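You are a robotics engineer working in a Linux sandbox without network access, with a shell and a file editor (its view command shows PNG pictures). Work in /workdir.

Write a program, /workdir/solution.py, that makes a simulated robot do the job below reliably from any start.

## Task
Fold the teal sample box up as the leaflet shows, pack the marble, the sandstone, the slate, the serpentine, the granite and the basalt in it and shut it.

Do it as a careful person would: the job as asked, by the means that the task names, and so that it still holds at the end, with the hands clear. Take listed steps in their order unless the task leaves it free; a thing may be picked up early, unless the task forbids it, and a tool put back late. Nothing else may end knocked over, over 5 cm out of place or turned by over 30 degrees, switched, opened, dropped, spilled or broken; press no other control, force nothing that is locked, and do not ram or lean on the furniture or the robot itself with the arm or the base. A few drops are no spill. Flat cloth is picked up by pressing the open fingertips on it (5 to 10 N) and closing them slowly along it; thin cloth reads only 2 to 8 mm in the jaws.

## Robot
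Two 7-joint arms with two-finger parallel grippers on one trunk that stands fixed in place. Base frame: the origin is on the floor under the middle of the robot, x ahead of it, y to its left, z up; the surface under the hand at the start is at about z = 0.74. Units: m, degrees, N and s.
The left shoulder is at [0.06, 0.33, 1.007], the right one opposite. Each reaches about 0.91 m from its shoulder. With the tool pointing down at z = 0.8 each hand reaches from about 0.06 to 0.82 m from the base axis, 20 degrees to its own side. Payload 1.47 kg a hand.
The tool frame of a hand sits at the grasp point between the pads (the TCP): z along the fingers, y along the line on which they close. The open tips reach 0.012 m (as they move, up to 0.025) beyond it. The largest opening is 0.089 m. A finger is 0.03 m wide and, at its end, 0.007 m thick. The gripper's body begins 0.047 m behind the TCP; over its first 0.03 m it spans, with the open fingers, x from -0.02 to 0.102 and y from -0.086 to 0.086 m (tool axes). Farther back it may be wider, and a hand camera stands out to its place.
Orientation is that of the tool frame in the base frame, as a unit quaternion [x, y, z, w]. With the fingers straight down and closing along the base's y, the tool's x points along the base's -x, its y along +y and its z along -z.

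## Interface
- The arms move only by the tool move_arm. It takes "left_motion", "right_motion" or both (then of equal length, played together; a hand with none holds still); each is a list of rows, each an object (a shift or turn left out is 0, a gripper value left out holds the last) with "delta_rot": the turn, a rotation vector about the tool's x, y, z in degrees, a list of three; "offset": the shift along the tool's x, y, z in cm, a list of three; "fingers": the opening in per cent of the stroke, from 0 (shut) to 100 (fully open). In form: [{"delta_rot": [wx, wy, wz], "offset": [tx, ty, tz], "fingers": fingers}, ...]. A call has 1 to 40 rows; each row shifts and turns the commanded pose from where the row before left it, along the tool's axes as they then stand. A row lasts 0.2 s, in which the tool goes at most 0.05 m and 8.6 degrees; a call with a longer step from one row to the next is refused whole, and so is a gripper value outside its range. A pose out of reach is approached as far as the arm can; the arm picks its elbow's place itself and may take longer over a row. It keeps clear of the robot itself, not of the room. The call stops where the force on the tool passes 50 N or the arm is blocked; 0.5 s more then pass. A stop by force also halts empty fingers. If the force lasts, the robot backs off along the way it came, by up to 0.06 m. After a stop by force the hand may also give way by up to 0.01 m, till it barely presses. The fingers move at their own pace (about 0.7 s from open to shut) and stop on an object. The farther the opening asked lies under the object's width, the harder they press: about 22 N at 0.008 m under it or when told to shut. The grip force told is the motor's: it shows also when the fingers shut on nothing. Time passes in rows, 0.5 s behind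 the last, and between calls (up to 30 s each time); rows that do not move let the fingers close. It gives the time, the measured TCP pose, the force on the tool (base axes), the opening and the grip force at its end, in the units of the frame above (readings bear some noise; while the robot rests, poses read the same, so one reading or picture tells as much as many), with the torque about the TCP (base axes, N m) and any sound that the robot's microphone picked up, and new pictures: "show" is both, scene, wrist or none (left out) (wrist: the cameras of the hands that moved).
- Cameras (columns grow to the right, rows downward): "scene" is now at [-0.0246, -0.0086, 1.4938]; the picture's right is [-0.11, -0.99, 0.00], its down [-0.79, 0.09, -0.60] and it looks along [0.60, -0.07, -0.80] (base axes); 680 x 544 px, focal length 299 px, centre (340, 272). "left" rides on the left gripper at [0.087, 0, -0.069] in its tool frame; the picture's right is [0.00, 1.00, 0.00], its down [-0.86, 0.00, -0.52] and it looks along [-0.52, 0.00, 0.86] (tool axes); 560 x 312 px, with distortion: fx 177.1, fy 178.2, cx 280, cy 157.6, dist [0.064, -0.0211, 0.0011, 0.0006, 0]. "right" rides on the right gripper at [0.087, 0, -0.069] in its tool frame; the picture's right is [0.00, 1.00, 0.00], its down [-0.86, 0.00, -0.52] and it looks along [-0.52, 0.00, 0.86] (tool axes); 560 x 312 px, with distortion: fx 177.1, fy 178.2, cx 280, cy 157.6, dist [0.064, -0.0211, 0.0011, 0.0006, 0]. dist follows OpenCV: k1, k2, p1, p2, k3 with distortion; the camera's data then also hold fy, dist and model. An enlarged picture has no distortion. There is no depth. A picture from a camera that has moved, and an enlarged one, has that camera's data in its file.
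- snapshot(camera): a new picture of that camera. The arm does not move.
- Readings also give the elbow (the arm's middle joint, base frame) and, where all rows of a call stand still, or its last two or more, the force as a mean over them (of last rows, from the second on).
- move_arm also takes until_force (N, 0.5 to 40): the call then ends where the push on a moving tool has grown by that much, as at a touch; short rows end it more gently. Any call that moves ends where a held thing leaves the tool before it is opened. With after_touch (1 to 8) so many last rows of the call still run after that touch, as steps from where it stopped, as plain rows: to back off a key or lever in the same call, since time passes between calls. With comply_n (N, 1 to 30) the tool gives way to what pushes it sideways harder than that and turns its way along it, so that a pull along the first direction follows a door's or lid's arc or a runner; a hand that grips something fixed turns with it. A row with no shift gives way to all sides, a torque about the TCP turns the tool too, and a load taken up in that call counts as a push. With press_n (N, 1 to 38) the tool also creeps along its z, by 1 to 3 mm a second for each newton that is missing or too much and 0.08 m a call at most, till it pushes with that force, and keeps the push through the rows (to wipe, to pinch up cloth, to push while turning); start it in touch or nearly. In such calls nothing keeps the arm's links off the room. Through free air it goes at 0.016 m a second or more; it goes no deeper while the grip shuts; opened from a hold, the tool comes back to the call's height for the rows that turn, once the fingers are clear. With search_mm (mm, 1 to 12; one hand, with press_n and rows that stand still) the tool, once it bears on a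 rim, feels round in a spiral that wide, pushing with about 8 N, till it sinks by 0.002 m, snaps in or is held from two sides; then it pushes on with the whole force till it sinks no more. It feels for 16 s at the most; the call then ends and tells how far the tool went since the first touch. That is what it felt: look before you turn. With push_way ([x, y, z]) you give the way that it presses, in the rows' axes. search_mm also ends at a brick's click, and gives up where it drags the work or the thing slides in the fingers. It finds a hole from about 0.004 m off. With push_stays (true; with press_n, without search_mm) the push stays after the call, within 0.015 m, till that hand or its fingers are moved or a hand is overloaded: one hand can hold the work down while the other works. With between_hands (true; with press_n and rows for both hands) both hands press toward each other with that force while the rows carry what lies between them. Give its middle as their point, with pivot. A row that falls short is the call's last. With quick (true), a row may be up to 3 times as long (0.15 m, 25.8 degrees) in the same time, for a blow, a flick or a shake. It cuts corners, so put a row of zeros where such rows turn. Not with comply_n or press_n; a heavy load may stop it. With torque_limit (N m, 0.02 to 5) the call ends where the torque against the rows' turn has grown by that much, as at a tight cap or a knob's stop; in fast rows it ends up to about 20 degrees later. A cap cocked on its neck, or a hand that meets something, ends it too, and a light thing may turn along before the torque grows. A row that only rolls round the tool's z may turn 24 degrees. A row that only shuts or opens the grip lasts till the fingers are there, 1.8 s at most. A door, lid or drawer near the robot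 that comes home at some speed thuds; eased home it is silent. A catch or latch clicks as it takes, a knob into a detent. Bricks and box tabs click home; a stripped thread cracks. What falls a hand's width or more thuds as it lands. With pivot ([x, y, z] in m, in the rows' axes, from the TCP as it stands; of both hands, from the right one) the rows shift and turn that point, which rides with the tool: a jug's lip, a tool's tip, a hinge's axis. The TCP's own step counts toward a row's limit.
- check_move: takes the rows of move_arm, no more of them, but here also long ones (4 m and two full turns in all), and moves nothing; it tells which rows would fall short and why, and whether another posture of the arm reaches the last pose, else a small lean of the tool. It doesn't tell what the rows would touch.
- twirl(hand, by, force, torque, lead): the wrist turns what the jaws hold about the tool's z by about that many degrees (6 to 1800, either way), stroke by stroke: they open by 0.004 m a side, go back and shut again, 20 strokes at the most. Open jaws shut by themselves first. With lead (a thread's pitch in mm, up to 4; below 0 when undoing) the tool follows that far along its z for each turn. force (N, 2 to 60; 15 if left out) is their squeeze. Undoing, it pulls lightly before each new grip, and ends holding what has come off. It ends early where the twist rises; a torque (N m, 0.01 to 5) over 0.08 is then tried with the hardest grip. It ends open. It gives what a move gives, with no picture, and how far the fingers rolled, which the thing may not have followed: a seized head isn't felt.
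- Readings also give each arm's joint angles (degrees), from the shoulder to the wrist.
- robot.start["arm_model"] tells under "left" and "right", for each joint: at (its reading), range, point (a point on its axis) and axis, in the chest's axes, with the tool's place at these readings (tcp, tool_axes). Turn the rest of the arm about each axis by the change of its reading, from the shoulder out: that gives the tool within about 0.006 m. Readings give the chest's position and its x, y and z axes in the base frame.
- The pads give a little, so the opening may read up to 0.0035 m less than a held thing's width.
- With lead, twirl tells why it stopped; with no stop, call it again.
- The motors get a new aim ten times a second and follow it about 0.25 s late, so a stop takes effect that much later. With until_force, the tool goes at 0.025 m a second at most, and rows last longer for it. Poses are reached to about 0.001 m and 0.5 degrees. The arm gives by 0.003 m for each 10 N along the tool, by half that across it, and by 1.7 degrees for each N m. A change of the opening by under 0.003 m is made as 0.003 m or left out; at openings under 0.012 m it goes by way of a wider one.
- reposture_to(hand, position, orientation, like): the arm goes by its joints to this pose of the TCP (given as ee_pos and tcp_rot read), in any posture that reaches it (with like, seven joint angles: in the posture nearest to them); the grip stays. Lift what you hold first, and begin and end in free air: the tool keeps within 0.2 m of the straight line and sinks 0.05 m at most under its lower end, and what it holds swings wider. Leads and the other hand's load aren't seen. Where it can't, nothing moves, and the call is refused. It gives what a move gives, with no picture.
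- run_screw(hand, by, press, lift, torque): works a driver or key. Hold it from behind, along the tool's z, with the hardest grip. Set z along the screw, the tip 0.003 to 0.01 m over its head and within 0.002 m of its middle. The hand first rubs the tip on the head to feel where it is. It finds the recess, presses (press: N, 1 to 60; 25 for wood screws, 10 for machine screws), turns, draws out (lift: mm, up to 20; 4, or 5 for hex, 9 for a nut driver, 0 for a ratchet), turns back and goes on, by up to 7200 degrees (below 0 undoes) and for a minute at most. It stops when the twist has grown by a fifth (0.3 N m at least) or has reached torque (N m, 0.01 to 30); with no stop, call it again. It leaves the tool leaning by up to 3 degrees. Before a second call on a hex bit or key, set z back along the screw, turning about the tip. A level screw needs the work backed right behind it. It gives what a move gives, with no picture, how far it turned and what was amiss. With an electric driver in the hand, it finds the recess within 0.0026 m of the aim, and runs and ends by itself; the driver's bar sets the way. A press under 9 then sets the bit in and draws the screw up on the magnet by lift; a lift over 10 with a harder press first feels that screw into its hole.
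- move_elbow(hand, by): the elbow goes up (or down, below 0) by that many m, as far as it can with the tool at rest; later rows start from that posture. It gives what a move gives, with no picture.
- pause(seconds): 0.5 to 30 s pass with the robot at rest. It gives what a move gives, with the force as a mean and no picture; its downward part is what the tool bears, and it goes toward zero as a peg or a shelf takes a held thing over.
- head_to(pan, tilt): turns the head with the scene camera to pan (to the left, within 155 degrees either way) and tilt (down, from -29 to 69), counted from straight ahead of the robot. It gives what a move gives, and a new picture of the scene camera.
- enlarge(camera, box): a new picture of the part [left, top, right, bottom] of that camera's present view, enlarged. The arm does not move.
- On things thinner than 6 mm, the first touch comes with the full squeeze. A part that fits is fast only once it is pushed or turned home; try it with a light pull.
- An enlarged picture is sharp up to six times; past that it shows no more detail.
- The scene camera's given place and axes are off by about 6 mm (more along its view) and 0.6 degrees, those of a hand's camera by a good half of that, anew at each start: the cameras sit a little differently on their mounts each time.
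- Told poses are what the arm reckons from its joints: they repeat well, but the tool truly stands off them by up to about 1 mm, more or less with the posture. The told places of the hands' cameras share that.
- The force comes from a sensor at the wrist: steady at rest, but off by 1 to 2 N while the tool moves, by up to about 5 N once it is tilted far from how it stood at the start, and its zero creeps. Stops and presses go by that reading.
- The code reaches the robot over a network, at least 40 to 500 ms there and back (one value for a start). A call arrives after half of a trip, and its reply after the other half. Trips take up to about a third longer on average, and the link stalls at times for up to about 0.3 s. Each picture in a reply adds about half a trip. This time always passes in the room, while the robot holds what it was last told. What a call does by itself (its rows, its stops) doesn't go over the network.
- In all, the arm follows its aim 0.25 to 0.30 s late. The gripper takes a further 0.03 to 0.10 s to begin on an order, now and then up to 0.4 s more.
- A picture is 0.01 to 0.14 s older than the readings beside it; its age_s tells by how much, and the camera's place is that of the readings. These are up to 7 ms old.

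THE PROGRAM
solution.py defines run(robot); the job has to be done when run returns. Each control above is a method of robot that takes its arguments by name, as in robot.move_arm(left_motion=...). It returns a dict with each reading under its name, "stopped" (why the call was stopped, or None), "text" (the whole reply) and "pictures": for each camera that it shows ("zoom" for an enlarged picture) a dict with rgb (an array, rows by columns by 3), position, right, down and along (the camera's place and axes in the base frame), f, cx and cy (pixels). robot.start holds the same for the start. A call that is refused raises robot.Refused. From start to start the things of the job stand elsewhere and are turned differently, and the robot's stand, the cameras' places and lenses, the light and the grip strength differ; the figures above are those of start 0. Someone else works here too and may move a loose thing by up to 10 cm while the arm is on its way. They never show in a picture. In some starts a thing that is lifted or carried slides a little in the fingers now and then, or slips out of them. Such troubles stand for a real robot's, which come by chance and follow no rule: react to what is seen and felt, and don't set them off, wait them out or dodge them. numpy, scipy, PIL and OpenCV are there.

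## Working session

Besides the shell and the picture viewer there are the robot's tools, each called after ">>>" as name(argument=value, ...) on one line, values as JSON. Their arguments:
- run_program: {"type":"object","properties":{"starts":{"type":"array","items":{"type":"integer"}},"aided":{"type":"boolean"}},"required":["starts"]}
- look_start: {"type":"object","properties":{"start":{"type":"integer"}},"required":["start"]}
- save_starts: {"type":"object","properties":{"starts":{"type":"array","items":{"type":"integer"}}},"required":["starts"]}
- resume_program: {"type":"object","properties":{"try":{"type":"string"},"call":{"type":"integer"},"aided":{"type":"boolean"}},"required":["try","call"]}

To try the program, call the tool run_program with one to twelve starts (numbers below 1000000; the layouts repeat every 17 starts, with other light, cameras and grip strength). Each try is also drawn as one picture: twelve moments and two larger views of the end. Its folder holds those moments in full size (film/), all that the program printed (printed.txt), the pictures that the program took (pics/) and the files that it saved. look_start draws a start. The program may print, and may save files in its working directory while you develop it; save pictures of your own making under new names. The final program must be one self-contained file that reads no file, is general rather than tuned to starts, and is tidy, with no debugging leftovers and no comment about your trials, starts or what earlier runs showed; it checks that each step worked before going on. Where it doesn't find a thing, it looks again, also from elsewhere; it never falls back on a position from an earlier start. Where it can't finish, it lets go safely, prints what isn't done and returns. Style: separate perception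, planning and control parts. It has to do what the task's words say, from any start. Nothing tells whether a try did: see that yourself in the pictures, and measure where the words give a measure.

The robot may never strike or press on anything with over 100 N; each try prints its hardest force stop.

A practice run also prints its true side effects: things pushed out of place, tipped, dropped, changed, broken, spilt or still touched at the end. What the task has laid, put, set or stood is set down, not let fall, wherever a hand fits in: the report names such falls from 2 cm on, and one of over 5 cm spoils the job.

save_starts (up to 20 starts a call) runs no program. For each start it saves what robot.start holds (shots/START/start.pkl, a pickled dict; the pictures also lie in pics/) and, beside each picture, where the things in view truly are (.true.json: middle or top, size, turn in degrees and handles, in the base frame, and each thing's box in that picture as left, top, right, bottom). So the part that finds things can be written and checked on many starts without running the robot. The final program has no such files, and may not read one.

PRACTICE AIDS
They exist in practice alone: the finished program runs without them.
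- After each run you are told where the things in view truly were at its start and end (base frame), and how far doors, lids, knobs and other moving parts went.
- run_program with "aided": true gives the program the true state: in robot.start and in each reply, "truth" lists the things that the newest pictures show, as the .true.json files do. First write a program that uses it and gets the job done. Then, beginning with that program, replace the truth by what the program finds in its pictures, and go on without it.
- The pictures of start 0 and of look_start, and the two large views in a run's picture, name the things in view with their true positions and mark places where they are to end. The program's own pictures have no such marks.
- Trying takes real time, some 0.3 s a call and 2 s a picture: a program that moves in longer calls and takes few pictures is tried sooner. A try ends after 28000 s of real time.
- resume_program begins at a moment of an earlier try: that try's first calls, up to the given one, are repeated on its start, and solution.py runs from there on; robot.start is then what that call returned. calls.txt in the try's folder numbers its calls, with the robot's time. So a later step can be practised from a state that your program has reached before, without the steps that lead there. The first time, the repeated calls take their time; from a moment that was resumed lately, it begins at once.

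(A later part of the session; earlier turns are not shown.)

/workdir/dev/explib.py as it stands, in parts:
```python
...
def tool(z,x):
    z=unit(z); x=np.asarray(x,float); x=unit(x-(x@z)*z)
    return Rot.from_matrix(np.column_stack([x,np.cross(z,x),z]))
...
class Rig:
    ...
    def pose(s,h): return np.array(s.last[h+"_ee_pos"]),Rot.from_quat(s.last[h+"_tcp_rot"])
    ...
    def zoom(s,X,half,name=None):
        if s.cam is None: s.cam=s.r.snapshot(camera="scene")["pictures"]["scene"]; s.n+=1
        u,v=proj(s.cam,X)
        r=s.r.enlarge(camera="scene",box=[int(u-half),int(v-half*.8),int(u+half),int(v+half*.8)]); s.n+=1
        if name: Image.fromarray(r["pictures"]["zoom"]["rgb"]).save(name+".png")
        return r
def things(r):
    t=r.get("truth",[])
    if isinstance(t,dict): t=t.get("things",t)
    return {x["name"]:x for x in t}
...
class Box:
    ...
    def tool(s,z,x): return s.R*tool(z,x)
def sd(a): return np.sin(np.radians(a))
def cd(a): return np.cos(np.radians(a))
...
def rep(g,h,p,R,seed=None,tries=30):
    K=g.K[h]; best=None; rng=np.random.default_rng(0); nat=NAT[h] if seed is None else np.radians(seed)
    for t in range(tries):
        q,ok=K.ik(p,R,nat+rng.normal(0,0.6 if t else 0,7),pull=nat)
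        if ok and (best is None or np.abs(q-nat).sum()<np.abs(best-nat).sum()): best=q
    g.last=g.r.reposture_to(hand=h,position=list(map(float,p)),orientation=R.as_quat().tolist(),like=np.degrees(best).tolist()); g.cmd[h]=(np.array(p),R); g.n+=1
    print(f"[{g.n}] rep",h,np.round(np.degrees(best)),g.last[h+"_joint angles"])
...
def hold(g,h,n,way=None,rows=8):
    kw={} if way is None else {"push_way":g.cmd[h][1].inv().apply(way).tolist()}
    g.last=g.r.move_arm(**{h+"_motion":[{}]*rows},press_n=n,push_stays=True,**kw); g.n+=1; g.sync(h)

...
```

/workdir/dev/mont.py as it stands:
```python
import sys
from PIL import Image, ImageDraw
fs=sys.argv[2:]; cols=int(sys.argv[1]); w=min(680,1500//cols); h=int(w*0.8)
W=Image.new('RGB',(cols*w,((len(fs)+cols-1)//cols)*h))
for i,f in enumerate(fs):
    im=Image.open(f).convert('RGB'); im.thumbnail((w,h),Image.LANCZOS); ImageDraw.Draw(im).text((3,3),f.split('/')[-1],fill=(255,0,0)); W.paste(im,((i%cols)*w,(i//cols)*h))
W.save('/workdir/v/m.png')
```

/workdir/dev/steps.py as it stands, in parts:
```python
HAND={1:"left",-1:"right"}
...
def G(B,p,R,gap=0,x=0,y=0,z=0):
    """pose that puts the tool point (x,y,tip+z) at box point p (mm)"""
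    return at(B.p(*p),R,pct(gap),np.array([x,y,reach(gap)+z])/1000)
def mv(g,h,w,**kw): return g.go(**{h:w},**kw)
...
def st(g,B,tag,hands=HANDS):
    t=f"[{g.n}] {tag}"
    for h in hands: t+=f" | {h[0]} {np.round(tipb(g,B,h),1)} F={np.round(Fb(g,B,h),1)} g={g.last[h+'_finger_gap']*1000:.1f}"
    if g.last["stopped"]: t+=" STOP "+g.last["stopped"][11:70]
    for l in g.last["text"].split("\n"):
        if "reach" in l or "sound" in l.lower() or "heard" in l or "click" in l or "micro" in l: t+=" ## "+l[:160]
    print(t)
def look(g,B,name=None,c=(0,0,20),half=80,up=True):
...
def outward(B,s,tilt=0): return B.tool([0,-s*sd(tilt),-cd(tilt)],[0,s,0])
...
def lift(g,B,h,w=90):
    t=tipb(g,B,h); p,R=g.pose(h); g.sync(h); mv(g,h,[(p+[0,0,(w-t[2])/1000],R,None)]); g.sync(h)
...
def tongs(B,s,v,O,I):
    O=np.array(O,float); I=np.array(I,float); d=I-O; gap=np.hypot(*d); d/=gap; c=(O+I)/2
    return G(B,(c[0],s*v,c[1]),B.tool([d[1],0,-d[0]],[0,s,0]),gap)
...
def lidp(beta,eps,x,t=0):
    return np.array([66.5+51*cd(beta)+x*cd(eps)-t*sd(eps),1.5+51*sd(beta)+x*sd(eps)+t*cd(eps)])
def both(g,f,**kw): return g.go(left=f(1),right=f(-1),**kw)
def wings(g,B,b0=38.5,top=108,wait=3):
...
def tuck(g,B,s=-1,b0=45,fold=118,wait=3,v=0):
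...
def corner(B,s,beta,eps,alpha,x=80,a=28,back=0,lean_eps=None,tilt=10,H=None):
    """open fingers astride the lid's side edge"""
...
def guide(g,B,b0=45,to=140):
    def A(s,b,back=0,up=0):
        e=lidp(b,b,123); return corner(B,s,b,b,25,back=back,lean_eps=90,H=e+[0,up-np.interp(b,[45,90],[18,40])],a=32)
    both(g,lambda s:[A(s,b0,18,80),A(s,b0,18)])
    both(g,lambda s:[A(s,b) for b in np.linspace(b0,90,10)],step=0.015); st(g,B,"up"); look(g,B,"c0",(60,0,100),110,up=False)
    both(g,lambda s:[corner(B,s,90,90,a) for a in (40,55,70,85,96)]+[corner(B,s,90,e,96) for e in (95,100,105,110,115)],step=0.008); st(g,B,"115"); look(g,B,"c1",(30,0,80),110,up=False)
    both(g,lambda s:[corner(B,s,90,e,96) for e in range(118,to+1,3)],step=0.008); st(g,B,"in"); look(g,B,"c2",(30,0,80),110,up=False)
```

>>> resume_program(try="041_start0", call=249, aided=true)

```text
start 0: the program ran to its end; ended at 549 s after 3 calls; force stops 0; side effects: samplebox lid is still touched; samplebox right dust is still touched; samplebox left dust is still touched; picture: runs/042_start0/film.png
truly, at the start (base frame, m): teal sample box middle [0.529, -0.088, 0.741], turned -84.0 degrees; marble middle [0.521, 0.16, 0.75], turned -40.0 degrees; teal sample box inside top [0.531, -0.088, 0.743], turned -84.0 degrees; sandstone middle [0.584, -0.371, 0.75], turned -15.0 degrees; slate middle [0.697, -0.277, 0.75], turned 101.0 degrees; serpentine middle [0.545, 0.295, 0.75], turned 49.0 degrees; granite middle [0.441, 0.14, 0.75], turned 69.0 degrees; basalt middle [0.435, -0.288, 0.75], turned -105.0 degrees; teal sample box left front ear middle [0.422, 0.038, 0.741], turned to -0.0 degrees (shut 90.0, open 0.0); teal sample box left side middle [0.514, 0.048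, 0.741], turned to 0.0 degrees (shut 90.0, open 0.0); teal sample box right side middle [0.545, -0.224, 0.741], turned to 0.0 degrees (shut 90.0, open 0.0); teal sample box right back ear middle [0.636, -0.214, 0.741], turned to 0.0 degrees (shut 90.0, open 0.0); teal sample box right front ear middle [0.453, -0.234, 0.741], turned to -0.0 degrees (shut 90.0, open 0.0); teal sample box left back ear middle [0.605, 0.059, 0.741], turned to 0.0 degrees (shut 90.0, open 0.0); teal sample box front wall middle [0.438, -0.098, 0.741], turned to -0.0 degrees (shut 90.0, open 0.0); teal sample box wall top middle [0.409, -0.102, 0.741], turned to -0.0 degrees (shut 90.0, open 0.0)
truly, at the end (base frame, m): teal sample box middle [0.445, -0.07, 0.741], turned -90.0 degrees; marble middle [0.473, -0.008, 0.753], turned -91.0 degrees; teal sample box inside top [0.446, -0.07, 0.743], turned -90.0 degrees; sandstone middle [0.471, -0.134, 0.753], turned -90.0 degrees; slate middle [0.422, -0.133, 0.753], turned 89.0 degrees; serpentine middle [0.422, -0.006, 0.753], turned 89.0 degrees; granite middle [0.416, -0.069, 0.753], turned 90.0 degrees; basalt middle [0.473, -0.069, 0.753], turned -91.0 degrees; teal sample box left lid wing middle [0.45, 0.036, 0.82], turned to 93.1 degrees (shut 90.0, open 0.0); teal sample box right lid wing middle [0.448, -0.177, 0.82], turned to 91.8 degrees (shut 90.0, open 0.0); teal sample box left side middle [0.445, 0.041, 0.767], turned to 89.7 degrees (shut 90.0, open 0.0); teal sample box right side middle [0.444, -0.182, 0.767], turned to 89.0 degrees (shut 90.0, open 0.0); teal sample box lid flap middle [0.398, -0.07, 0.863], turned to 64.7 degrees (shut 90.0, open 0.0); teal sample box lid middle [0.464, -0.07, 0.832], turned to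 49.2 degrees (shut 90.0, open 0.0); teal sample box right back ear middle [0.506, -0.154, 0.767], turned to 92.6 degrees (shut 90.0, open 0.0); teal sample box left back ear middle [0.507, 0.012, 0.767], turned to 93.0 degrees (shut 90.0, open 0.0)
truly, parts that move: teal sample box left front ear turns from 90 (shut) to 0 (open) degrees: -0 at the start, -0 to 89.6 on the way, 89.6 at the end; teal sample box left side turns from 90 (shut) to 0 (open) degrees: 0 at the start, 0 to 89.7 on the way, 89.7 at the end; teal sample box right side turns from 90 (shut) to 0 (open) degrees: 0 at the start, 0 to 89 on the way, 89 at the end; teal sample box right back ear turns from 90 (shut) to 0 (open) degrees: 0 at the start, 0 to 92.6 on the way, 92.6 at the end; teal sample box right front ear turns from 90 (shut) to 0 (open) degrees: -0 at the start, -0 to -0 on the way, -0 at the end; teal sample box left back ear turns from 90 (shut) to 0 (open) degrees: 0 at the start, 0 to 93 on the way, 93 at the end; teal sample box front wall turns from 90 (shut) to 0 (open) degrees: -0 at the start, -0 to -0 on the way, -0 at the end; teal sample box wall top turns from 90 (shut) to 0 (open) degrees: -0 at the start, -0 to 85.6 on the way, 85.6 at the end
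!! [1] None ["right hand out of reach, approached as far as the arm can: row 1 (row 1: the arm would meet the robot's body; short by 0.003 m and 2.0 degrees)"]
left lid wing=93.1; right lid wing=91.8; left side=89.7; right side=89.0; left front ear=89.6; lid flap=64.7; lid=49.2; right back ear=92.6; box=[0.445, -0.07, 0.741] -90.0 tilt 0
```

```bash
cd /workdir && cat > dev/e10.py <<'E'
def main(g):
    B=Box([0.445,-0.07],-0.7); g.watch=("lid flap",)
    print([(k,g.last[k]) for k in g.last if "joint" in k or "elbow" in k])
    both(g,lambda s:[corner(B,s,90,e,94,x=76,lean_eps=l) for e,l in zip(np.linspace(140,156,8),np.linspace(138,115,8))],step=0.008); st(g,B,"in"); g.r.pause(seconds=3); look(g,B,"c2",(30,0,80),110,up=False)
    both(g,lambda s:[corner(B,s,90,e,60,back=b,x=76,lean_eps=115) for e,b in ((156,0),(146,2),(136,6),(120,30))],step=0.008); st(g,B,"out"); look(g,B,"c3",(30,0,80),110,up=False)
    g.r.pause(seconds=10); look(g,B,up=False)
E
cat dev/explib.py dev/kin.py dev/steps.py dev/e10.py > solution.py
```

```text
(no output)
```

>>> resume_program(try="041_start0", call=249, aided=true)

```text
start 0: the program ran to its end; ended at 569 s after 8 calls; force stops 0; side effects: none; picture: runs/043_start0/film.png
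truly, at the start (base frame, m): teal sample box middle [0.529, -0.088, 0.741], turned -84.0 degrees; marble middle [0.521, 0.16, 0.75], turned -40.0 degrees; teal sample box inside top [0.531, -0.088, 0.743], turned -84.0 degrees; sandstone middle [0.584, -0.371, 0.75], turned -15.0 degrees; slate middle [0.697, -0.277, 0.75], turned 101.0 degrees; serpentine middle [0.545, 0.295, 0.75], turned 49.0 degrees; granite middle [0.441, 0.14, 0.75], turned 69.0 degrees; basalt middle [0.435, -0.288, 0.75], turned -105.0 degrees; teal sample box left front ear middle [0.422, 0.038, 0.741], turned to -0.0 degrees (shut 90.0, open 0.0); teal sample box left side middle [0.514, 0.048, 0.741], turned to 0.0 degrees (shut 90.0, open 0.0); teal sample box right side middle [0.545, -0.224, 0.741], turned to 0.0 degrees (shut 90.0, open 0.0); teal sample box right back ear middle [0.636, -0.214, 0.741], turned to 0.0 degrees (shut 90.0, open 0.0); teal sample box right front ear middle [0.453, -0.234, 0.741], turned to -0.0 degrees (shut 90.0, open 0.0); teal sample box left back ear middle [0.605, 0.059, 0.741], turned to 0.0 degrees (shut 90.0, open 0.0); teal sample box front wall middle [0.438, -0.098, 0.741], turned to -0.0 degrees (shut 90.0, open 0.0); teal sample box wall top middle [0.409, -0.102, 0.741], turned to -0.0 degrees (shut 90.0, open 0.0)
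truly, at the end (base frame, m): teal sample box middle [0.442, -0.071, 0.741], turned -91.0 degrees; marble middle [0.471, -0.009, 0.753], turned -91.0 degrees; slate middle [0.42, -0.133, 0.753], turned 89.0 degrees; serpentine middle [0.42, -0.006, 0.753], turned 89.0 degrees; granite middle [0.414, -0.069, 0.753], turned 89.0 degrees; teal sample box right lid wing middle [0.447, -0.179, 0.818], turned to 86.6 degrees (shut 90.0, open 0.0); teal sample box left lid wing middle [0.449, 0.037, 0.818], turned to 87.5 degrees (shut 90.0, open 0.0); teal sample box right side middle [0.441, -0.183, 0.767], turned to 89.0 degrees (shut 90.0, open 0.0); teal sample box left side middle [0.444, 0.041, 0.767], turned to 89.7 degrees (shut 90.0, open 0.0); teal sample box left back ear middle [0.505, 0.012, 0.767], turned to 93.0 degrees (shut 90.0, open 0.0); teal sample box lid middle [0.462, -0.071, 0.831], turned to 52.8 degrees (shut 90.0, open 0.0); teal sample box lid flap middle [0.395, -0.07, 0.86], turned to 64.7 degrees (shut 90.0, open 0.0); teal sample box back wall middle [0.51, -0.072, 0.767], turned to 88.5 degrees (shut 90.0, open 0.0); teal sample box wall top middle [0.379, -0.07, 0.793], turned to 85.6 degrees (shut 90.0, open 0.0); teal sample box inner wall middle [0.383, -0.07, 0.768], turned to 93.6 degrees (shut 90.0, open 0.0); teal sample box front wall middle [0.376, -0.07, 0.767], turned to 89.4 degrees (shut 90.0, open 0.0)
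truly, parts that move: teal sample box left front ear turns from 90 (shut) to 0 (open) degrees: -0 at the start, -0 to -0 on the way, -0 at the end; teal sample box left side turns from 90 (shut) to 0 (open) degrees: 0 at the start, 0 to 89.7 on the way, 89.7 at the end; teal sample box right side turns from 90 (shut) to 0 (open) degrees: 0 at the start, 0 to 89 on the way, 89 at the end; teal sample box right back ear turns from 90 (shut) to 0 (open) degrees: 0 at the start, 0 to 92.6 on the way, 92.6 at the end; teal sample box right front ear turns from 90 (shut) to 0 (open) degrees: -0 at the start, -0 to -0 on the way, -0 at the end; teal sample box left back ear turns from 90 (shut) to 0 (open) degrees: 0 at the start, 0 to 93 on the way, 93 at the end; teal sample box front wall turns from 90 (shut) to 0 (open) degrees: -0 at the start, -0 to 89.4 on the way, 89.4 at the end; teal sample box wall top turns from 90 (shut) to 0 (open) degrees: -0 at the start, -0 to 85.6 on the way, 85.6 at the end
[('left_joint angles', [133.7, 43.7, -84.7, 152.2, -15.1, -6.1, 125.3]), ('left_elbow', [-0.045, 0.1448, 1.2162]), ('right_joint angles', [-53.2, -52.7, 79.2, 167.8, -43.5, -30.3, 138.5]), ('right_elbow', [-0.0348, -0.1169, 1.1931])]
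[1] in | l [ -4.  104.   83.4] F=[-1.1  5.6  4. ] g=43.2 | r [  -3.5 -104.    84.6] F=[ 0.8 -5.5  3.6] g=42.0
   T: Rwing=92.1 Lwing=93.2 Rside=89.0 Lside=89.7 lid=62.0 Rbear=92.6 Lbear=93.0 lid flap=64.7 top=85.6 inner=93.6 fwall=89.4 box=[0.444, -0.071, 0.741] -91.0 tilt 0
       lid flap [-61.  -1.  96.] pivot [-44.  -1. 109.]
[4] out | l [ 40.5 111.8 124. ] F=[-0.5  0.2  0.6] g=70.3 | r [  41.5 -111.9  123.9] F=[ 0.  -2.   0.5] g=70.1
   T: Rwing=86.6 Lwing=87.5 Rside=89.0 Rbear=92.6 Lside=89.7 Lbear=93.0 lid=52.8 lid flap=64.7 bwall=88.5 top=85.6 inner=93.6 box=[0.442, -0.071, 0.741] -91.0 tilt 0
       lid flap [-50.  -1. 120.] pivot [-31.  -0. 129.]
   T: Rwing=86.6 Lwing=87.5 Rside=89.0 Rbear=92.6 Lside=89.7 Lbear=93.0 lid=52.8 lid flap=64.7 bwall=88.5 top=85.6 inner=93.6 box=[0.442, -0.071, 0.741] -91.0 tilt 0
       lid flap [-50.  -1. 120.] pivot [-31.  -0. 129.]
```

```bash
cd /workdir && cat >> dev/steps.py <<'E'
def tuck_in(g,B,s=-1,v=0):
    h=HAND[s]; o=HAND[-s]
    Rb=B.tool([0,0,-1],[1,0,0])
    mv(g,o,[G(B,(105,-s*20,190),Rb),G(B,(105,-s*20,25),Rb)]); mv(g,o,[G(B,(85,-s*20,25),Rb)],step=0.005); st(g,B,"stop",[o])
    def V(th,phi,r=23,xa=90,up=0,more=0):
        A=lidp(90,180-th,xa,-1.5); F=lidp(90,180-th,123+r*cd(phi)+1.5*sd(phi),r*sd(phi)-1.5*cd(phi))
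        return tongs(B,s,v,F+[-more,up],A+[0,up])
    mv(g,h,[V(38,62,up=70),V(38,62,up=8)])
    mv(g,h,[V(th,p) for th,p in ((37,65),(36,75),(35,85),(33,95),(30,105),(26,110))],step=0.004,ang=4); st(g,B,"fold"); look(g,B,"k0",(0,0,60),110,up=False)
    mv(g,h,[V(th,110) for th in (23,20,17,15)],step=0.004,ang=4); st(g,B,"in"); look(g,B,"k1",(0,0,60),110,up=False)
    def D(th,gap,l): 
        A=lidp(90,180-th,90,-1.5); return tongs(B,s,v,A-gap*np.array([cd(l),sd(l)]),A)
    mv(g,h,[D(14,48,14),D(12,58,8),D(8,62,4),D(3,62,0),D(0,62,0)],step=0.004,ang=4); st(g,B,"down"); look(g,B,"k2",(0,0,60),110,up=False)
    lift(g,B,h,110); look(g,B,up=False)
    R=outward(B,s); mv(g,h,[G(B,(-42,0,110),R)]*3+[G(B,(-42,0,70),R)]); hold(g,h,15,[0,0,-1],rows=12); st(g,B,"press"); look(g,B,up=False)
    lift(g,B,h,130); mv(g,o,[G(B,(105,-s*20,25),Rb),G(B,(105,-s*20,150),Rb),G(B,(60,-s*260,200),Rb)]); mv(g,h,[G(B,(0,s*260,200),R)])
    look(g,B,"k3",(0,0,40),80,up=False); g.r.pause(seconds=30); look(g,B,up=False)
E
cat > dev/e10.py <<'E'
def main(g):
    B=Box([0.442,-0.071],-0.7); g.watch=("lid flap",)
    both(g,lambda s:[(g.pose(HAND[s])[0]+[0.03,s*0.06,0.08],None,None)])
    rep(g,"left",*G(B,(105,120,230),B.tool([0,0,-1],[1,0,0]))[:2])
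    rep(g,"right",*G(B,(-30,-120,230),outward(B,-1))[:2])
    tuck_in(g,B)
E
cat dev/explib.py dev/kin.py dev/steps.py dev/e10.py > solution.py; tail -1 runs/043_start0/calls.txt
```

```text
257 568.7 s enlarge
```

>>> resume_program(try="043_start0", call=257, aided=true)

```text
start 0: the program ran to its end; ended at 582 s after 8 calls; force stops 0; side effects: none; picture: runs/044_start0/film.png
truly, at the start (base frame, m): teal sample box middle [0.529, -0.088, 0.741], turned -84.0 degrees; marble middle [0.521, 0.16, 0.75], turned -40.0 degrees; teal sample box inside top [0.531, -0.088, 0.743], turned -84.0 degrees; sandstone middle [0.584, -0.371, 0.75], turned -15.0 degrees; slate middle [0.697, -0.277, 0.75], turned 101.0 degrees; serpentine middle [0.545, 0.295, 0.75], turned 49.0 degrees; granite middle [0.441, 0.14, 0.75], turned 69.0 degrees; basalt middle [0.435, -0.288, 0.75], turned -105.0 degrees; teal sample box left front ear middle [0.422, 0.038, 0.741], turned to -0.0 degrees (shut 90.0, open 0.0); teal sample box left side middle [0.514, 0.048, 0.741], turned to 0.0 degrees (shut 90.0, open 0.0); teal sample box right side middle [0.545, -0.224, 0.741], turned to 0.0 degrees (shut 90.0, open 0.0); teal sample box right back ear middle [0.636, -0.214, 0.741], turned to 0.0 degrees (shut 90.0, open 0.0); teal sample box right front ear middle [0.453, -0.234, 0.741], turned to -0.0 degrees (shut 90.0, open 0.0); teal sample box left back ear middle [0.605, 0.059, 0.741], turned to 0.0 degrees (shut 90.0, open 0.0); teal sample box front wall middle [0.438, -0.098, 0.741], turned to -0.0 degrees (shut 90.0, open 0.0); teal sample box wall top middle [0.409, -0.102, 0.741], turned to -0.0 degrees (shut 90.0, open 0.0)
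truly, at the end (base frame, m): teal sample box middle [0.442, -0.071, 0.741], turned -91.0 degrees; marble middle [0.471, -0.009, 0.753], turned -91.0 degrees; slate middle [0.42, -0.133, 0.753], turned 89.0 degrees; serpentine middle [0.42, -0.006, 0.753], turned 89.0 degrees; granite middle [0.414, -0.069, 0.753], turned 89.0 degrees; teal sample box back wall middle [0.51, -0.072, 0.767], turned to 88.4 degrees (shut 90.0, open 0.0); teal sample box left back ear middle [0.505, 0.012, 0.767], turned to 93.0 degrees (shut 90.0, open 0.0); teal sample box lid middle [0.463, -0.071, 0.831], turned to 52.3 degrees (shut 90.0, open 0.0); teal sample box right back ear middle [0.503, -0.155, 0.767], turned to 92.6 degrees (shut 90.0, open 0.0); teal sample box lid flap middle [0.396, -0.07, 0.861], turned to 64.7 degrees (shut 90.0, open 0.0); teal sample box left lid wing middle [0.45, 0.037, 0.819], turned to 87.4 degrees (shut 90.0, open 0.0); teal sample box left side middle [0.444, 0.041, 0.767], turned to 89.7 degrees (shut 90.0, open 0.0); teal sample box inner wall middle [0.383, -0.07, 0.768], turned to 93.6 degrees (shut 90.0, open 0.0); teal sample box wall top middle [0.379, -0.07, 0.793], turned to 85.6 degrees (shut 90.0, open 0.0); teal sample box right lid wing middle [0.447, -0.179, 0.819], turned to 86.5 degrees (shut 90.0, open 0.0); teal sample box front wall middle [0.376, -0.07, 0.767], turned to 89.4 degrees (shut 90.0, open 0.0)
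truly, parts that move: teal sample box left front ear turns from 90 (shut) to 0 (open) degrees: -0 at the start, -0 to -0 on the way, -0 at the end; teal sample box left side turns from 90 (shut) to 0 (open) degrees: 0 at the start, 0 to 89.7 on the way, 89.7 at the end; teal sample box right side turns from 90 (shut) to 0 (open) degrees: 0 at the start, 0 to 89 on the way, 89 at the end; teal sample box right back ear turns from 90 (shut) to 0 (open) degrees: 0 at the start, 0 to 92.6 on the way, 92.6 at the end; teal sample box right front ear turns from 90 (shut) to 0 (open) degrees: -0 at the start, -0 to -0 on the way, -0 at the end; teal sample box left back ear turns from 90 (shut) to 0 (open) degrees: 0 at the start, 0 to 93 on the way, 93 at the end; teal sample box front wall turns from 90 (shut) to 0 (open) degrees: -0 at the start, -0 to 89.4 on the way, 89.4 at the end; teal sample box wall top turns from 90 (shut) to 0 (open) degrees: -0 at the start, -0 to 85.6 on the way, 85.6 at the end
[2] rep left [30. 17.  0. 90. -0. 72. 29.] [30.2, 17.4, 0.0, 90.0, -0.2, 72.6, 29.2]
[3] rep right [ 10. -19.  10. 131.   4.  68. 109.] [7.1, -19.5, 13.0, 131.4, 4.8, 67.6, 108.2]
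[5] stop | l [85.4 20.1 26. ] F=[-0.2  0.1  0.8] g=0.0
!! [6] None ['right hand out of reach, approached as far as the arm can: row 3 (row 3: the arm would meet the other arm; short by 0.043 m and 4.0 degrees)']
back wall=88.4; left back ear=93.0; lid=52.3; right back ear=92.6; lid flap=64.7; left lid wing=87.4; left side=89.7; inner wall=93.6; wall top=85.6; right lid wing=86.5; front wall=89.4; box=[0.442, -0.071, 0.741] -91.0 tilt 0
```

```bash
cd /workdir && python3 - <<'E'
s=open('dev/steps.py').read()
s=s.replace("""    Rb=B.tool([0,0,-1],[1,0,0])
    mv(g,o,[G(B,(105,-s*20,190),Rb),G(B,(105,-s*20,25),Rb)]); mv(g,o,[G(B,(85,-s*20,25),Rb)],step=0.005)""","""    Rb=B.tool([0.1,s*sd(40),-cd(40)],[1,0,0]); Rb=B.tool([0,s*sd(40),-cd(40)],[1,0,0])
    mv(g,o,[G(B,(105,-s*20,190),Rb),G(B,(105,-s*10,25),Rb)]); mv(g,o,[G(B,(85,-s*10,25),Rb)],step=0.005)""")
open('dev/steps.py','w').write(s)
E
sed -i 's/tuck_in(g,B)/tuck_in(g,B,v=10)/' dev/e10.py; cat dev/explib.py dev/kin.py dev/steps.py dev/e10.py > solution.py
```

```text
(no output)
```

>>> resume_program(try="043_start0", call=257, aided=true)

```text
start 0: the program ran to its end; ended at 640 s after 24 calls; force stops 0; side effects: none; picture: runs/045_start0/film.png
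truly, at the start (base frame, m): teal sample box middle [0.529, -0.088, 0.741], turned -84.0 degrees; marble middle [0.521, 0.16, 0.75], turned -40.0 degrees; teal sample box inside top [0.531, -0.088, 0.743], turned -84.0 degrees; sandstone middle [0.584, -0.371, 0.75], turned -15.0 degrees; slate middle [0.697, -0.277, 0.75], turned 101.0 degrees; serpentine middle [0.545, 0.295, 0.75], turned 49.0 degrees; granite middle [0.441, 0.14, 0.75], turned 69.0 degrees; basalt middle [0.435, -0.288, 0.75], turned -105.0 degrees; teal sample box left front ear middle [0.422, 0.038, 0.741], turned to -0.0 degrees (shut 90.0, open 0.0); teal sample box left side middle [0.514, 0.048, 0.741], turned to 0.0 degrees (shut 90.0, open 0.0); teal sample box right side middle [0.545, -0.224, 0.741], turned to 0.0 degrees (shut 90.0, open 0.0); teal sample box right back ear middle [0.636, -0.214, 0.741], turned to 0.0 degrees (shut 90.0, open 0.0); teal sample box right front ear middle [0.453, -0.234, 0.741], turned to -0.0 degrees (shut 90.0, open 0.0); teal sample box left back ear middle [0.605, 0.059, 0.741], turned to 0.0 degrees (shut 90.0, open 0.0); teal sample box front wall middle [0.438, -0.098, 0.741], turned to -0.0 degrees (shut 90.0, open 0.0); teal sample box wall top middle [0.409, -0.102, 0.741], turned to -0.0 degrees (shut 90.0, open 0.0)
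truly, at the end (base frame, m): teal sample box right side middle [0.441, -0.182, 0.767], turned to 89.8 degrees (shut 90.0, open 0.0); teal sample box right lid wing middle [0.446, -0.178, 0.77], turned to 88.0 degrees (shut 90.0, open 0.0); teal sample box left lid wing middle [0.449, 0.037, 0.77], turned to 88.0 degrees (shut 90.0, open 0.0); teal sample box left side middle [0.444, 0.041, 0.767], turned to 89.8 degrees (shut 90.0, open 0.0); teal sample box left back ear middle [0.506, 0.012, 0.767], turned to 90.4 degrees (shut 90.0, open 0.0); teal sample box lid middle [0.449, -0.071, 0.789], turned to 95.3 degrees (shut 90.0, open 0.0); teal sample box wall top middle [0.379, -0.07, 0.793], turned to 85.6 degrees (shut 90.0, open 0.0); teal sample box inner wall middle [0.383, -0.07, 0.768], turned to 93.6 degrees (shut 90.0, open 0.0); teal sample box lid flap middle [0.387, -0.07, 0.765], turned to 84.5 degrees (shut 90.0, open 0.0); teal sample box front wall middle [0.376, -0.07, 0.767], turned to 89.5 degrees (shut 90.0, open 0.0); teal sample box back wall middle [0.51, -0.071, 0.767], turned to 87.8 degrees (shut 90.0, open 0.0); leaflet middle [0.898, 0.283, 0.873], turned -92.0 degrees
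truly, parts that move: teal sample box left front ear turns from 90 (shut) to 0 (open) degrees: -0 at the start, -0 to -0 on the way, -0 at the end; teal sample box left side turns from 90 (shut) to 0 (open) degrees: 0 at the start, 0 to 89.8 on the way, 89.8 at the end; teal sample box right side turns from 90 (shut) to 0 (open) degrees: 0 at the start, 0 to 89.8 on the way, 89.8 at the end; teal sample box right back ear turns from 90 (shut) to 0 (open) degrees: 0 at the start, 0 to 0 on the way, 0 at the end; teal sample box right front ear turns from 90 (shut) to 0 (open) degrees: -0 at the start, -0 to -0 on the way, -0 at the end; teal sample box left back ear turns from 90 (shut) to 0 (open) degrees: 0 at the start, 0 to 93 on the way, 90.4 at the end; teal sample box front wall turns from 90 (shut) to 0 (open) degrees: -0 at the start, -0 to 89.5 on the way, 89.5 at the end; teal sample box wall top turns from 90 (shut) to 0 (open) degrees: -0 at the start, -0 to 85.6 on the way, 85.6 at the end
[2] rep left [30. 17.  0. 90. -0. 72. 29.] [29.5, 17.3, 0.5, 90.3, -0.1, 72.1, 29.4]
[3] rep right [ 10. -19.  10. 131.   4.  68. 109.] [7.1, -19.6, 13.0, 131.6, 4.6, 67.4, 108.4]
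[5] stop | l [85.2 10.3 25.9] F=[-0.6  0.3  0.6] g=0.0
[7] fold | l [85.4 10.3 25.7] F=[0.6 0.1 0.8] g=0.0 | r [-31.4  -9.4  89.5] F=[-1.8  0.3  2.5] g=35.2
   T: lid flap=97.2 bwall=87.5 lid=66.7 top=85.6 inner=93.6 fwall=89.4 Rwing=87.1 Lwing=87.7 Lside=89.6 Rside=89.0 box=[0.442, -0.071, 0.741] -91.0 tilt 0
       lid flap [-48.   0.  86.] pivot [-41.   0. 106.]
[10] in | l [85.6 10.3 25.6] F=[1.  0.2 0.8] g=0.0 | r [-36.7  -9.4  69.1] F=[-2.6 -2.4  2.7] g=36.0
   T: lid flap=96.7 bwall=87.4 top=85.6 lid=77.6 inner=93.6 fwall=89.4 Rwing=87.4 Lwing=87.8 Lside=89.6 Rside=88.9 box=[0.442, -0.071, 0.741] -91.0 tilt 0
       lid flap [-53.   0.  63.] pivot [-49.   0.  84.]
[12] down | l [85.2 10.2 25.6] F=[-0.4  0.4  1. ] g=0.0 | r [-53.6  -9.3  55.1] F=[-0.3 -1.7  3.7] g=61.9
   T: top=85.6 bwall=89.8 lid flap=90.8 inner=93.6 fwall=89.4 lid=89.2 Lwing=87.9 Rwing=87.8 Lside=89.6 Rside=89.1 box=[0.442, -0.071, 0.741] -91.0 tilt 0
       lid flap [-56.   0.  33.] pivot [-56.   0.  54.]
   T: bwall=89.8 Lbear=93.0 top=85.6 lid=89.3 lid flap=90.7 inner=93.6 fwall=89.4 Lwing=87.9 Lside=89.6 Rwing=87.8 Rside=89.1 box=[0.442, -0.071, 0.741] -91.0 tilt 0
       lid flap [-56.   0.  33.] pivot [-56.   0.  54.]
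[17] press | l [85.2 10.2 25.7] F=[-0.2  0.4  0.7] g=0.0 | r [-40.2   0.4  47.5] F=[-2.4 -4.4 17. ] g=0.0
   T: top=85.6 bwall=87.8 inner=93.6 lid flap=84.4 fwall=89.5 lid=95.3 Lbear=90.5 Lwing=88.0 Lside=89.8 Rwing=88.0 Rside=89.8 box=[0.442, -0.071, 0.741] -91.0 tilt 0
       lid flap [-55.   0.  25.] pivot [-54.   0.  46.]
   T: Rside=89.8 Rwing=88.0 Lwing=88.0 Lside=89.8 Lbear=90.4 lid=95.3 top=85.6 inner=93.6 lid flap=84.5 fwall=89.5 bwall=87.8 box=[0.442, -0.071, 0.741] -91.0 tilt 0
       lid flap [-55.   0.  25.] pivot [-54.   0.  46.]
   T: Rside=89.8 Rwing=88.0 Lwing=88.0 Lside=89.8 Lbear=90.4 lid=95.3 top=85.6 inner=93.6 lid flap=84.5 fwall=89.5 bwall=87.8 box=[0.442, -0.071, 0.741] -91.0 tilt 0
       lid flap [-55.   0.  25.] pivot [-54.   0.  46.]
```

```bash
cd /workdir
python3 dev/mont.py 2 runs/045_start0/k0.png runs/045_start0/k3.png; cp dev/steps.py dev/steps_v1.py
```

```text
(no output)
```

View /workdir/v/m.png

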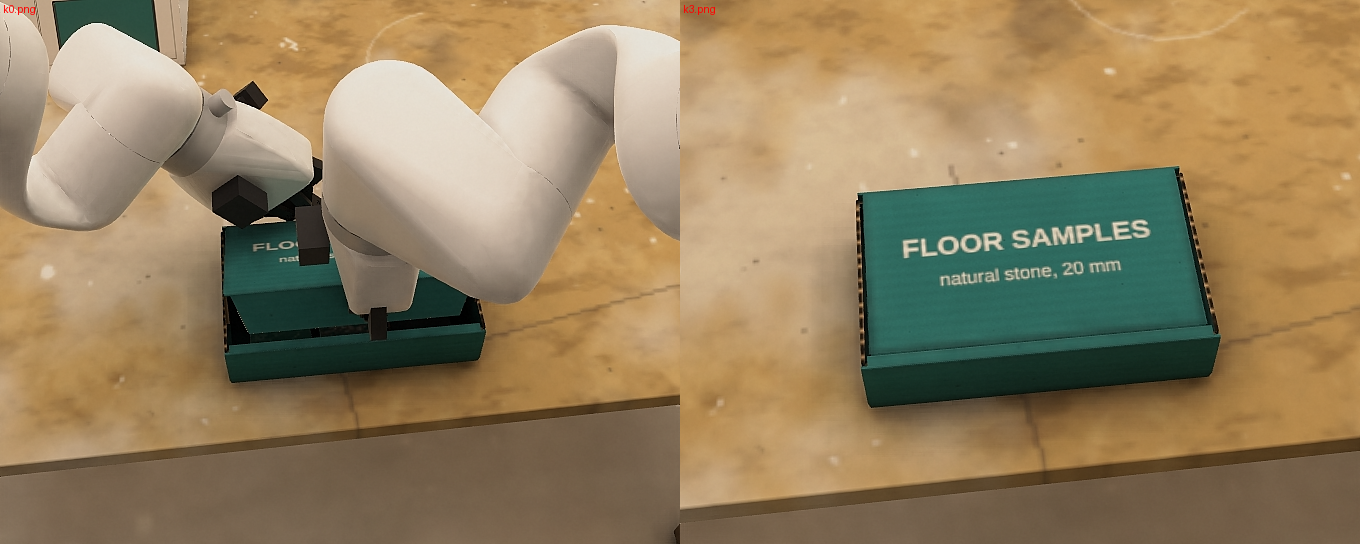

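```bash
cd /workdir && cat > dev/lay.py <<'E'
import json,numpy as np,pickle
def truth(k):
    T={}
    for c in ('left','right','scene'):
        t=json.load(open(f'/workdir/shots/{k}/pics/000_{c}.true.json'))
        for x in t['things']: T[x['name']]=x
    return T
STONES=['marble','sandstone','slate','serpentine','granite','basalt']
if __name__=="__main__":
  names=set()
  for k in range(17):
    T=truth(k); names|=set(T); b=T['teal sample box']; c=np.array(b['centre']); a=np.radians(b['yaw']+90)
    R=np.array([[np.cos(a),np.sin(a)],[-np.sin(a),np.cos(a)]])
    s=pickle.load(open(f'/workdir/shots/{k}/start.pkl','rb'))
    o=f"{k:2d} {c[0]:.2f} {c[1]:+.2f} {b['yaw']+90:+3.0f} |"
    for n in STONES+['leaflet']:
        if n in T:
            p=R@(np.array(T[n]['centre'][:2])-c[:2])*1000; o+=f" {n[:2]}({p[0]:.0f},{p[1]:.0f})"
            if n=='leaflet': o+=str(T[n]['size'])+str(T[n]['yaw']-b['yaw'])
        else: o+=f" {n[:2]}?"
    print(o)
  print([n for n in names if 'teal' not in n]); print(s.keys())
E
python3 dev/lay.py
python3 - <<'E'
from PIL import Image
W=Image.new('RGB',(6*330,3*230))
for k in range(17):
    im=Image.open(f'/workdir/shots/{k}/pics/000_scene.png').crop((140,130,540,410)).resize((330,230),Image.LANCZOS)
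    W.paste(im,((k%6)*330,(k//6)*230))
W.save('/workdir/v/m.png')
E
```

```text
 0 0.53 -0.09  +6 | ma(18,247) sa(25,-287) sl(147,-206) se(56,379) gr(-64,236) ba(-114,-189) le?
 1 0.53 +0.16 -18 | ma(136,236) sa(-28,-291) sl(60,-273) se(-127,192) gr(4,309) ba(211,-339) le?
 2 0.51 +0.03  +5 | ma(-2,345) sa(71,-232) sl(-109,-257) se(92,268) gr(-83,207) ba(-167,-339) le?
 3 0.55 -0.02 +10 | ma(32,225) sa(-28,-262) sl(-144,-331) se(110,359) gr(182,201) ba(-38,-367) le?
 4 0.52 +0.13 +26 | ma(60,228) sa(-170,-202) sl(-112,-301) se(314,147) gr(81,302) ba(-31,-361) le?
 5 0.58 -0.03  +5 | ma(79,397) sa(84,-249) sl(-82,-240) se(155,245) gr(3,219) ba(-58,-330) le?
 6 0.50 +0.06 -22 | ma(55,360) sa(213,-185) sl(126,-215) se(117,281) gr(-22,270) ba(-28,-253) le?
 7 0.48 -0.01 +23 | ma(40,308) sa(202,-233) sl(-176,-311) se(161,398) gr(205,191) ba(13,-208) le?
 8 0.59 +0.04 +25 | ma(26,317) sa(-115,-368) sl(-12,-256) se(219,235) gr(107,230) ba(3,-391) le?
 9 0.50 +0.03 -14 | ma(-188,220) sa(34,-230) sl(150,-203) se(37,239) gr(-12,320) ba(280,-207) le?
10 0.57 -0.01  -3 | ma(-132,227) sa(68,-239) sl(-91,-375) se(113,203) gr(32,299) ba(-58,-240) le?
11 0.54 -0.06 -29 | ma(-204,234) sa(41,-262) sl(-64,-243) se(-121,193) gr(-247,330) ba(147,-194) le?
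12 0.59 +0.07 -25 | ma(-271,236) sa(136,-198) sl(248,-157) se(-44,286) gr(-148,246) ba(68,-314) le?
13 0.52 +0.06  +6 | ma(-62,277) sa(283,-267) sl(-11,-263) se(149,340) gr(63,297) ba(101,-220) le?
14 0.48 -0.04  +9 | ma(70,372) sa(-104,-249) sl(118,-235) se(118,246) gr(-28,256) ba(-178,-184) le?
15 0.58 -0.01 -26 | ma(-183,298) sa(198,-233) sl(-39,-259) se(-148,228) gr(-320,305) ba(70,-221) le?
16 0.44 -0.01  +0 | ma(-48,279) sa(271,-211) sl(184,-333) se(218,208) gr(68,241) ba(77,-354) le?
['basalt', 'marble', 'granite', 'slate', 'serpentine', 'sandstone']
dict_keys(['stopped', 'text', 't', 'left_ee_pos', 'left_tcp_rot', 'left_contact_force', 'left_ft_torque', 'left_finger_gap', 'left_gripper_force', 'left_joint angles', 'left_elbow', 'right_ee_pos', 'right_tcp_rot', 'right_contact_force', 'right_ft_torque', 'right_finger_gap', 'right_gripper_force', 'right_joint angles', 'right_elbow', 'chest position', 'chest axes', 'head pan, tilt', 'pictures', 'arm_model'])
```

View /workdir/v/m.png

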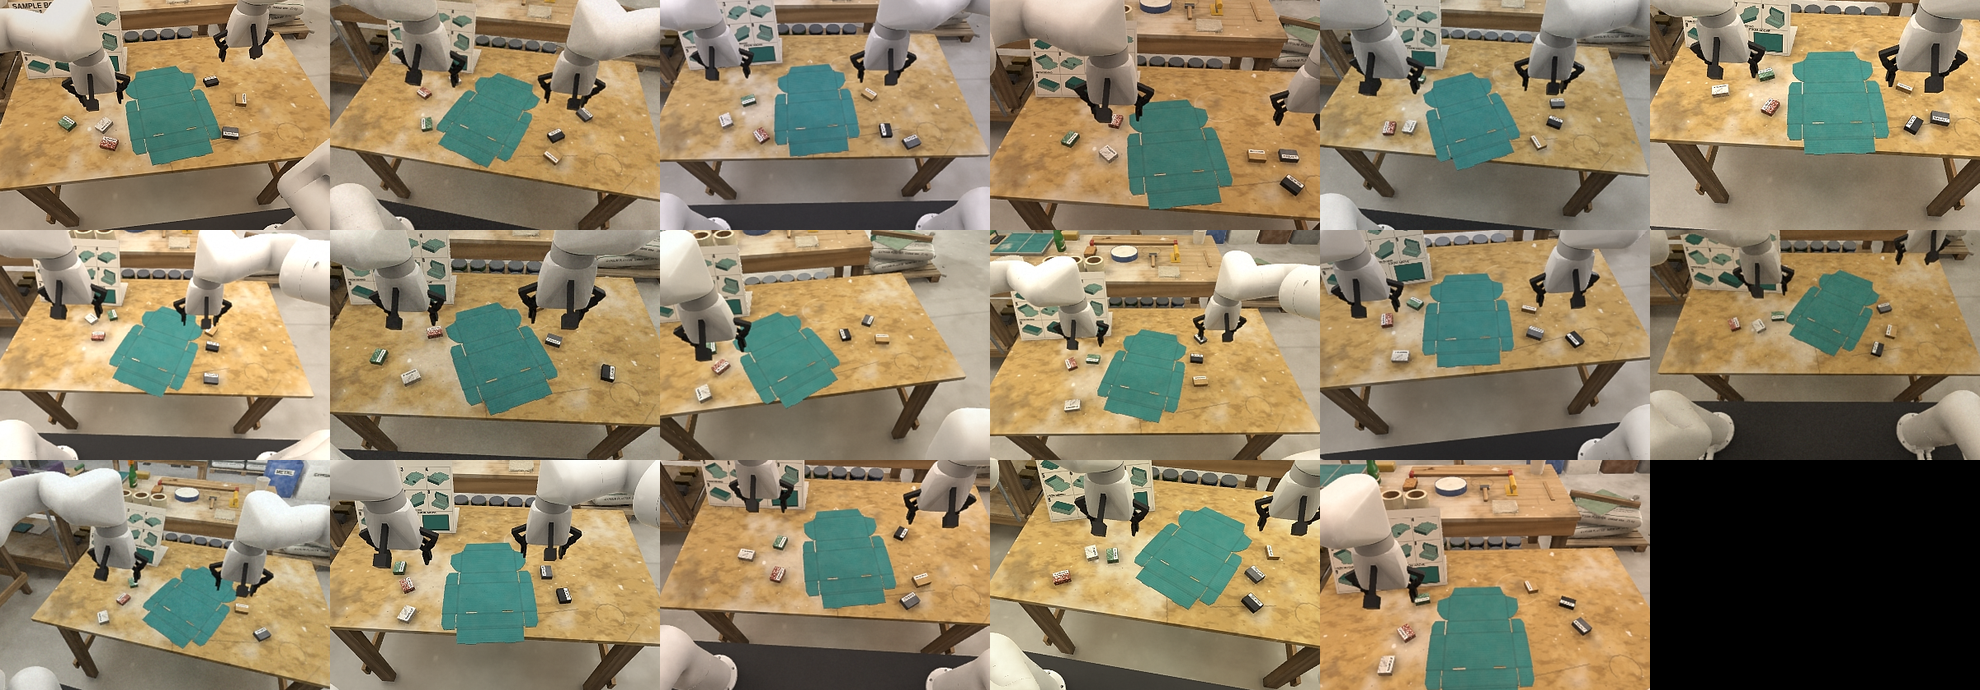

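```bash
cd /workdir
cat > dev/e10.py <<'E'
def main(g):
    b=things(g.r.start)["teal sample box"]; c=np.array(b["centre"]); B=Box(c,b["yaw"]+90); D=[]
    def keep(r,k,h=None):
        P=dict(r["pictures"][k]); P["rgb"]=cv2.imencode(".png",P["rgb"])[1]
        D.append(dict(P=P,h=h,pose=(r[h+"_ee_pos"],r[h+"_tcp_rot"]) if h else None,truth=r.get("truth")))
    def park(s): rep(g,HAND[s],np.array([.40,s*.42,1.0]),tool([0,0,-1],[1,0,0]),tries=3)
    park(1); park(-1)
    r=g.r.snapshot(camera="scene"); keep(r,"scene"); g.cam=r["pictures"]["scene"]
    m=B.p(50,0,0)
    keep(g.zoom(m,85),"zoom"); keep(g.zoom(np.array([c[0]+.03,c[1]+.3,.74]),85),"zoom"); keep(g.zoom(np.array([c[0]+.03,c[1]-.3,.74]),85),"zoom")
    for s in (1,-1):
        h=HAND[s]
        for p,R in ((m+[-.03,s*.07,.24],tool([0,0,-1],[0,s,0])),(m+[-.02,s*.12,.22],tool([0,-s*sd(25),-cd(25)],[1,0,0])),(m+[-.09,0,.24],tool([sd(15),0,-cd(15)],[0,-s,0]))):
            mv(g,h,[(p,R,100)]); keep(g.r.snapshot(camera=h),h,h)
        print(g.last[h+"_joint angles"])
        mv(g,h,[(np.array([.40,s*.42,1.0]),tool([0,0,-1],[1,0,0]),100)])
    pickle.dump(D,open("cal.pkl","wb")); print({k:(v if k!="rgb" else 0) for k,v in D[1]["P"].items()} if abs(c[0]-.529)<.001 else "")
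E
cat dev/explib.py dev/kin.py dev/steps.py dev/e10.py > solution.py
```

```text
(no output)
```

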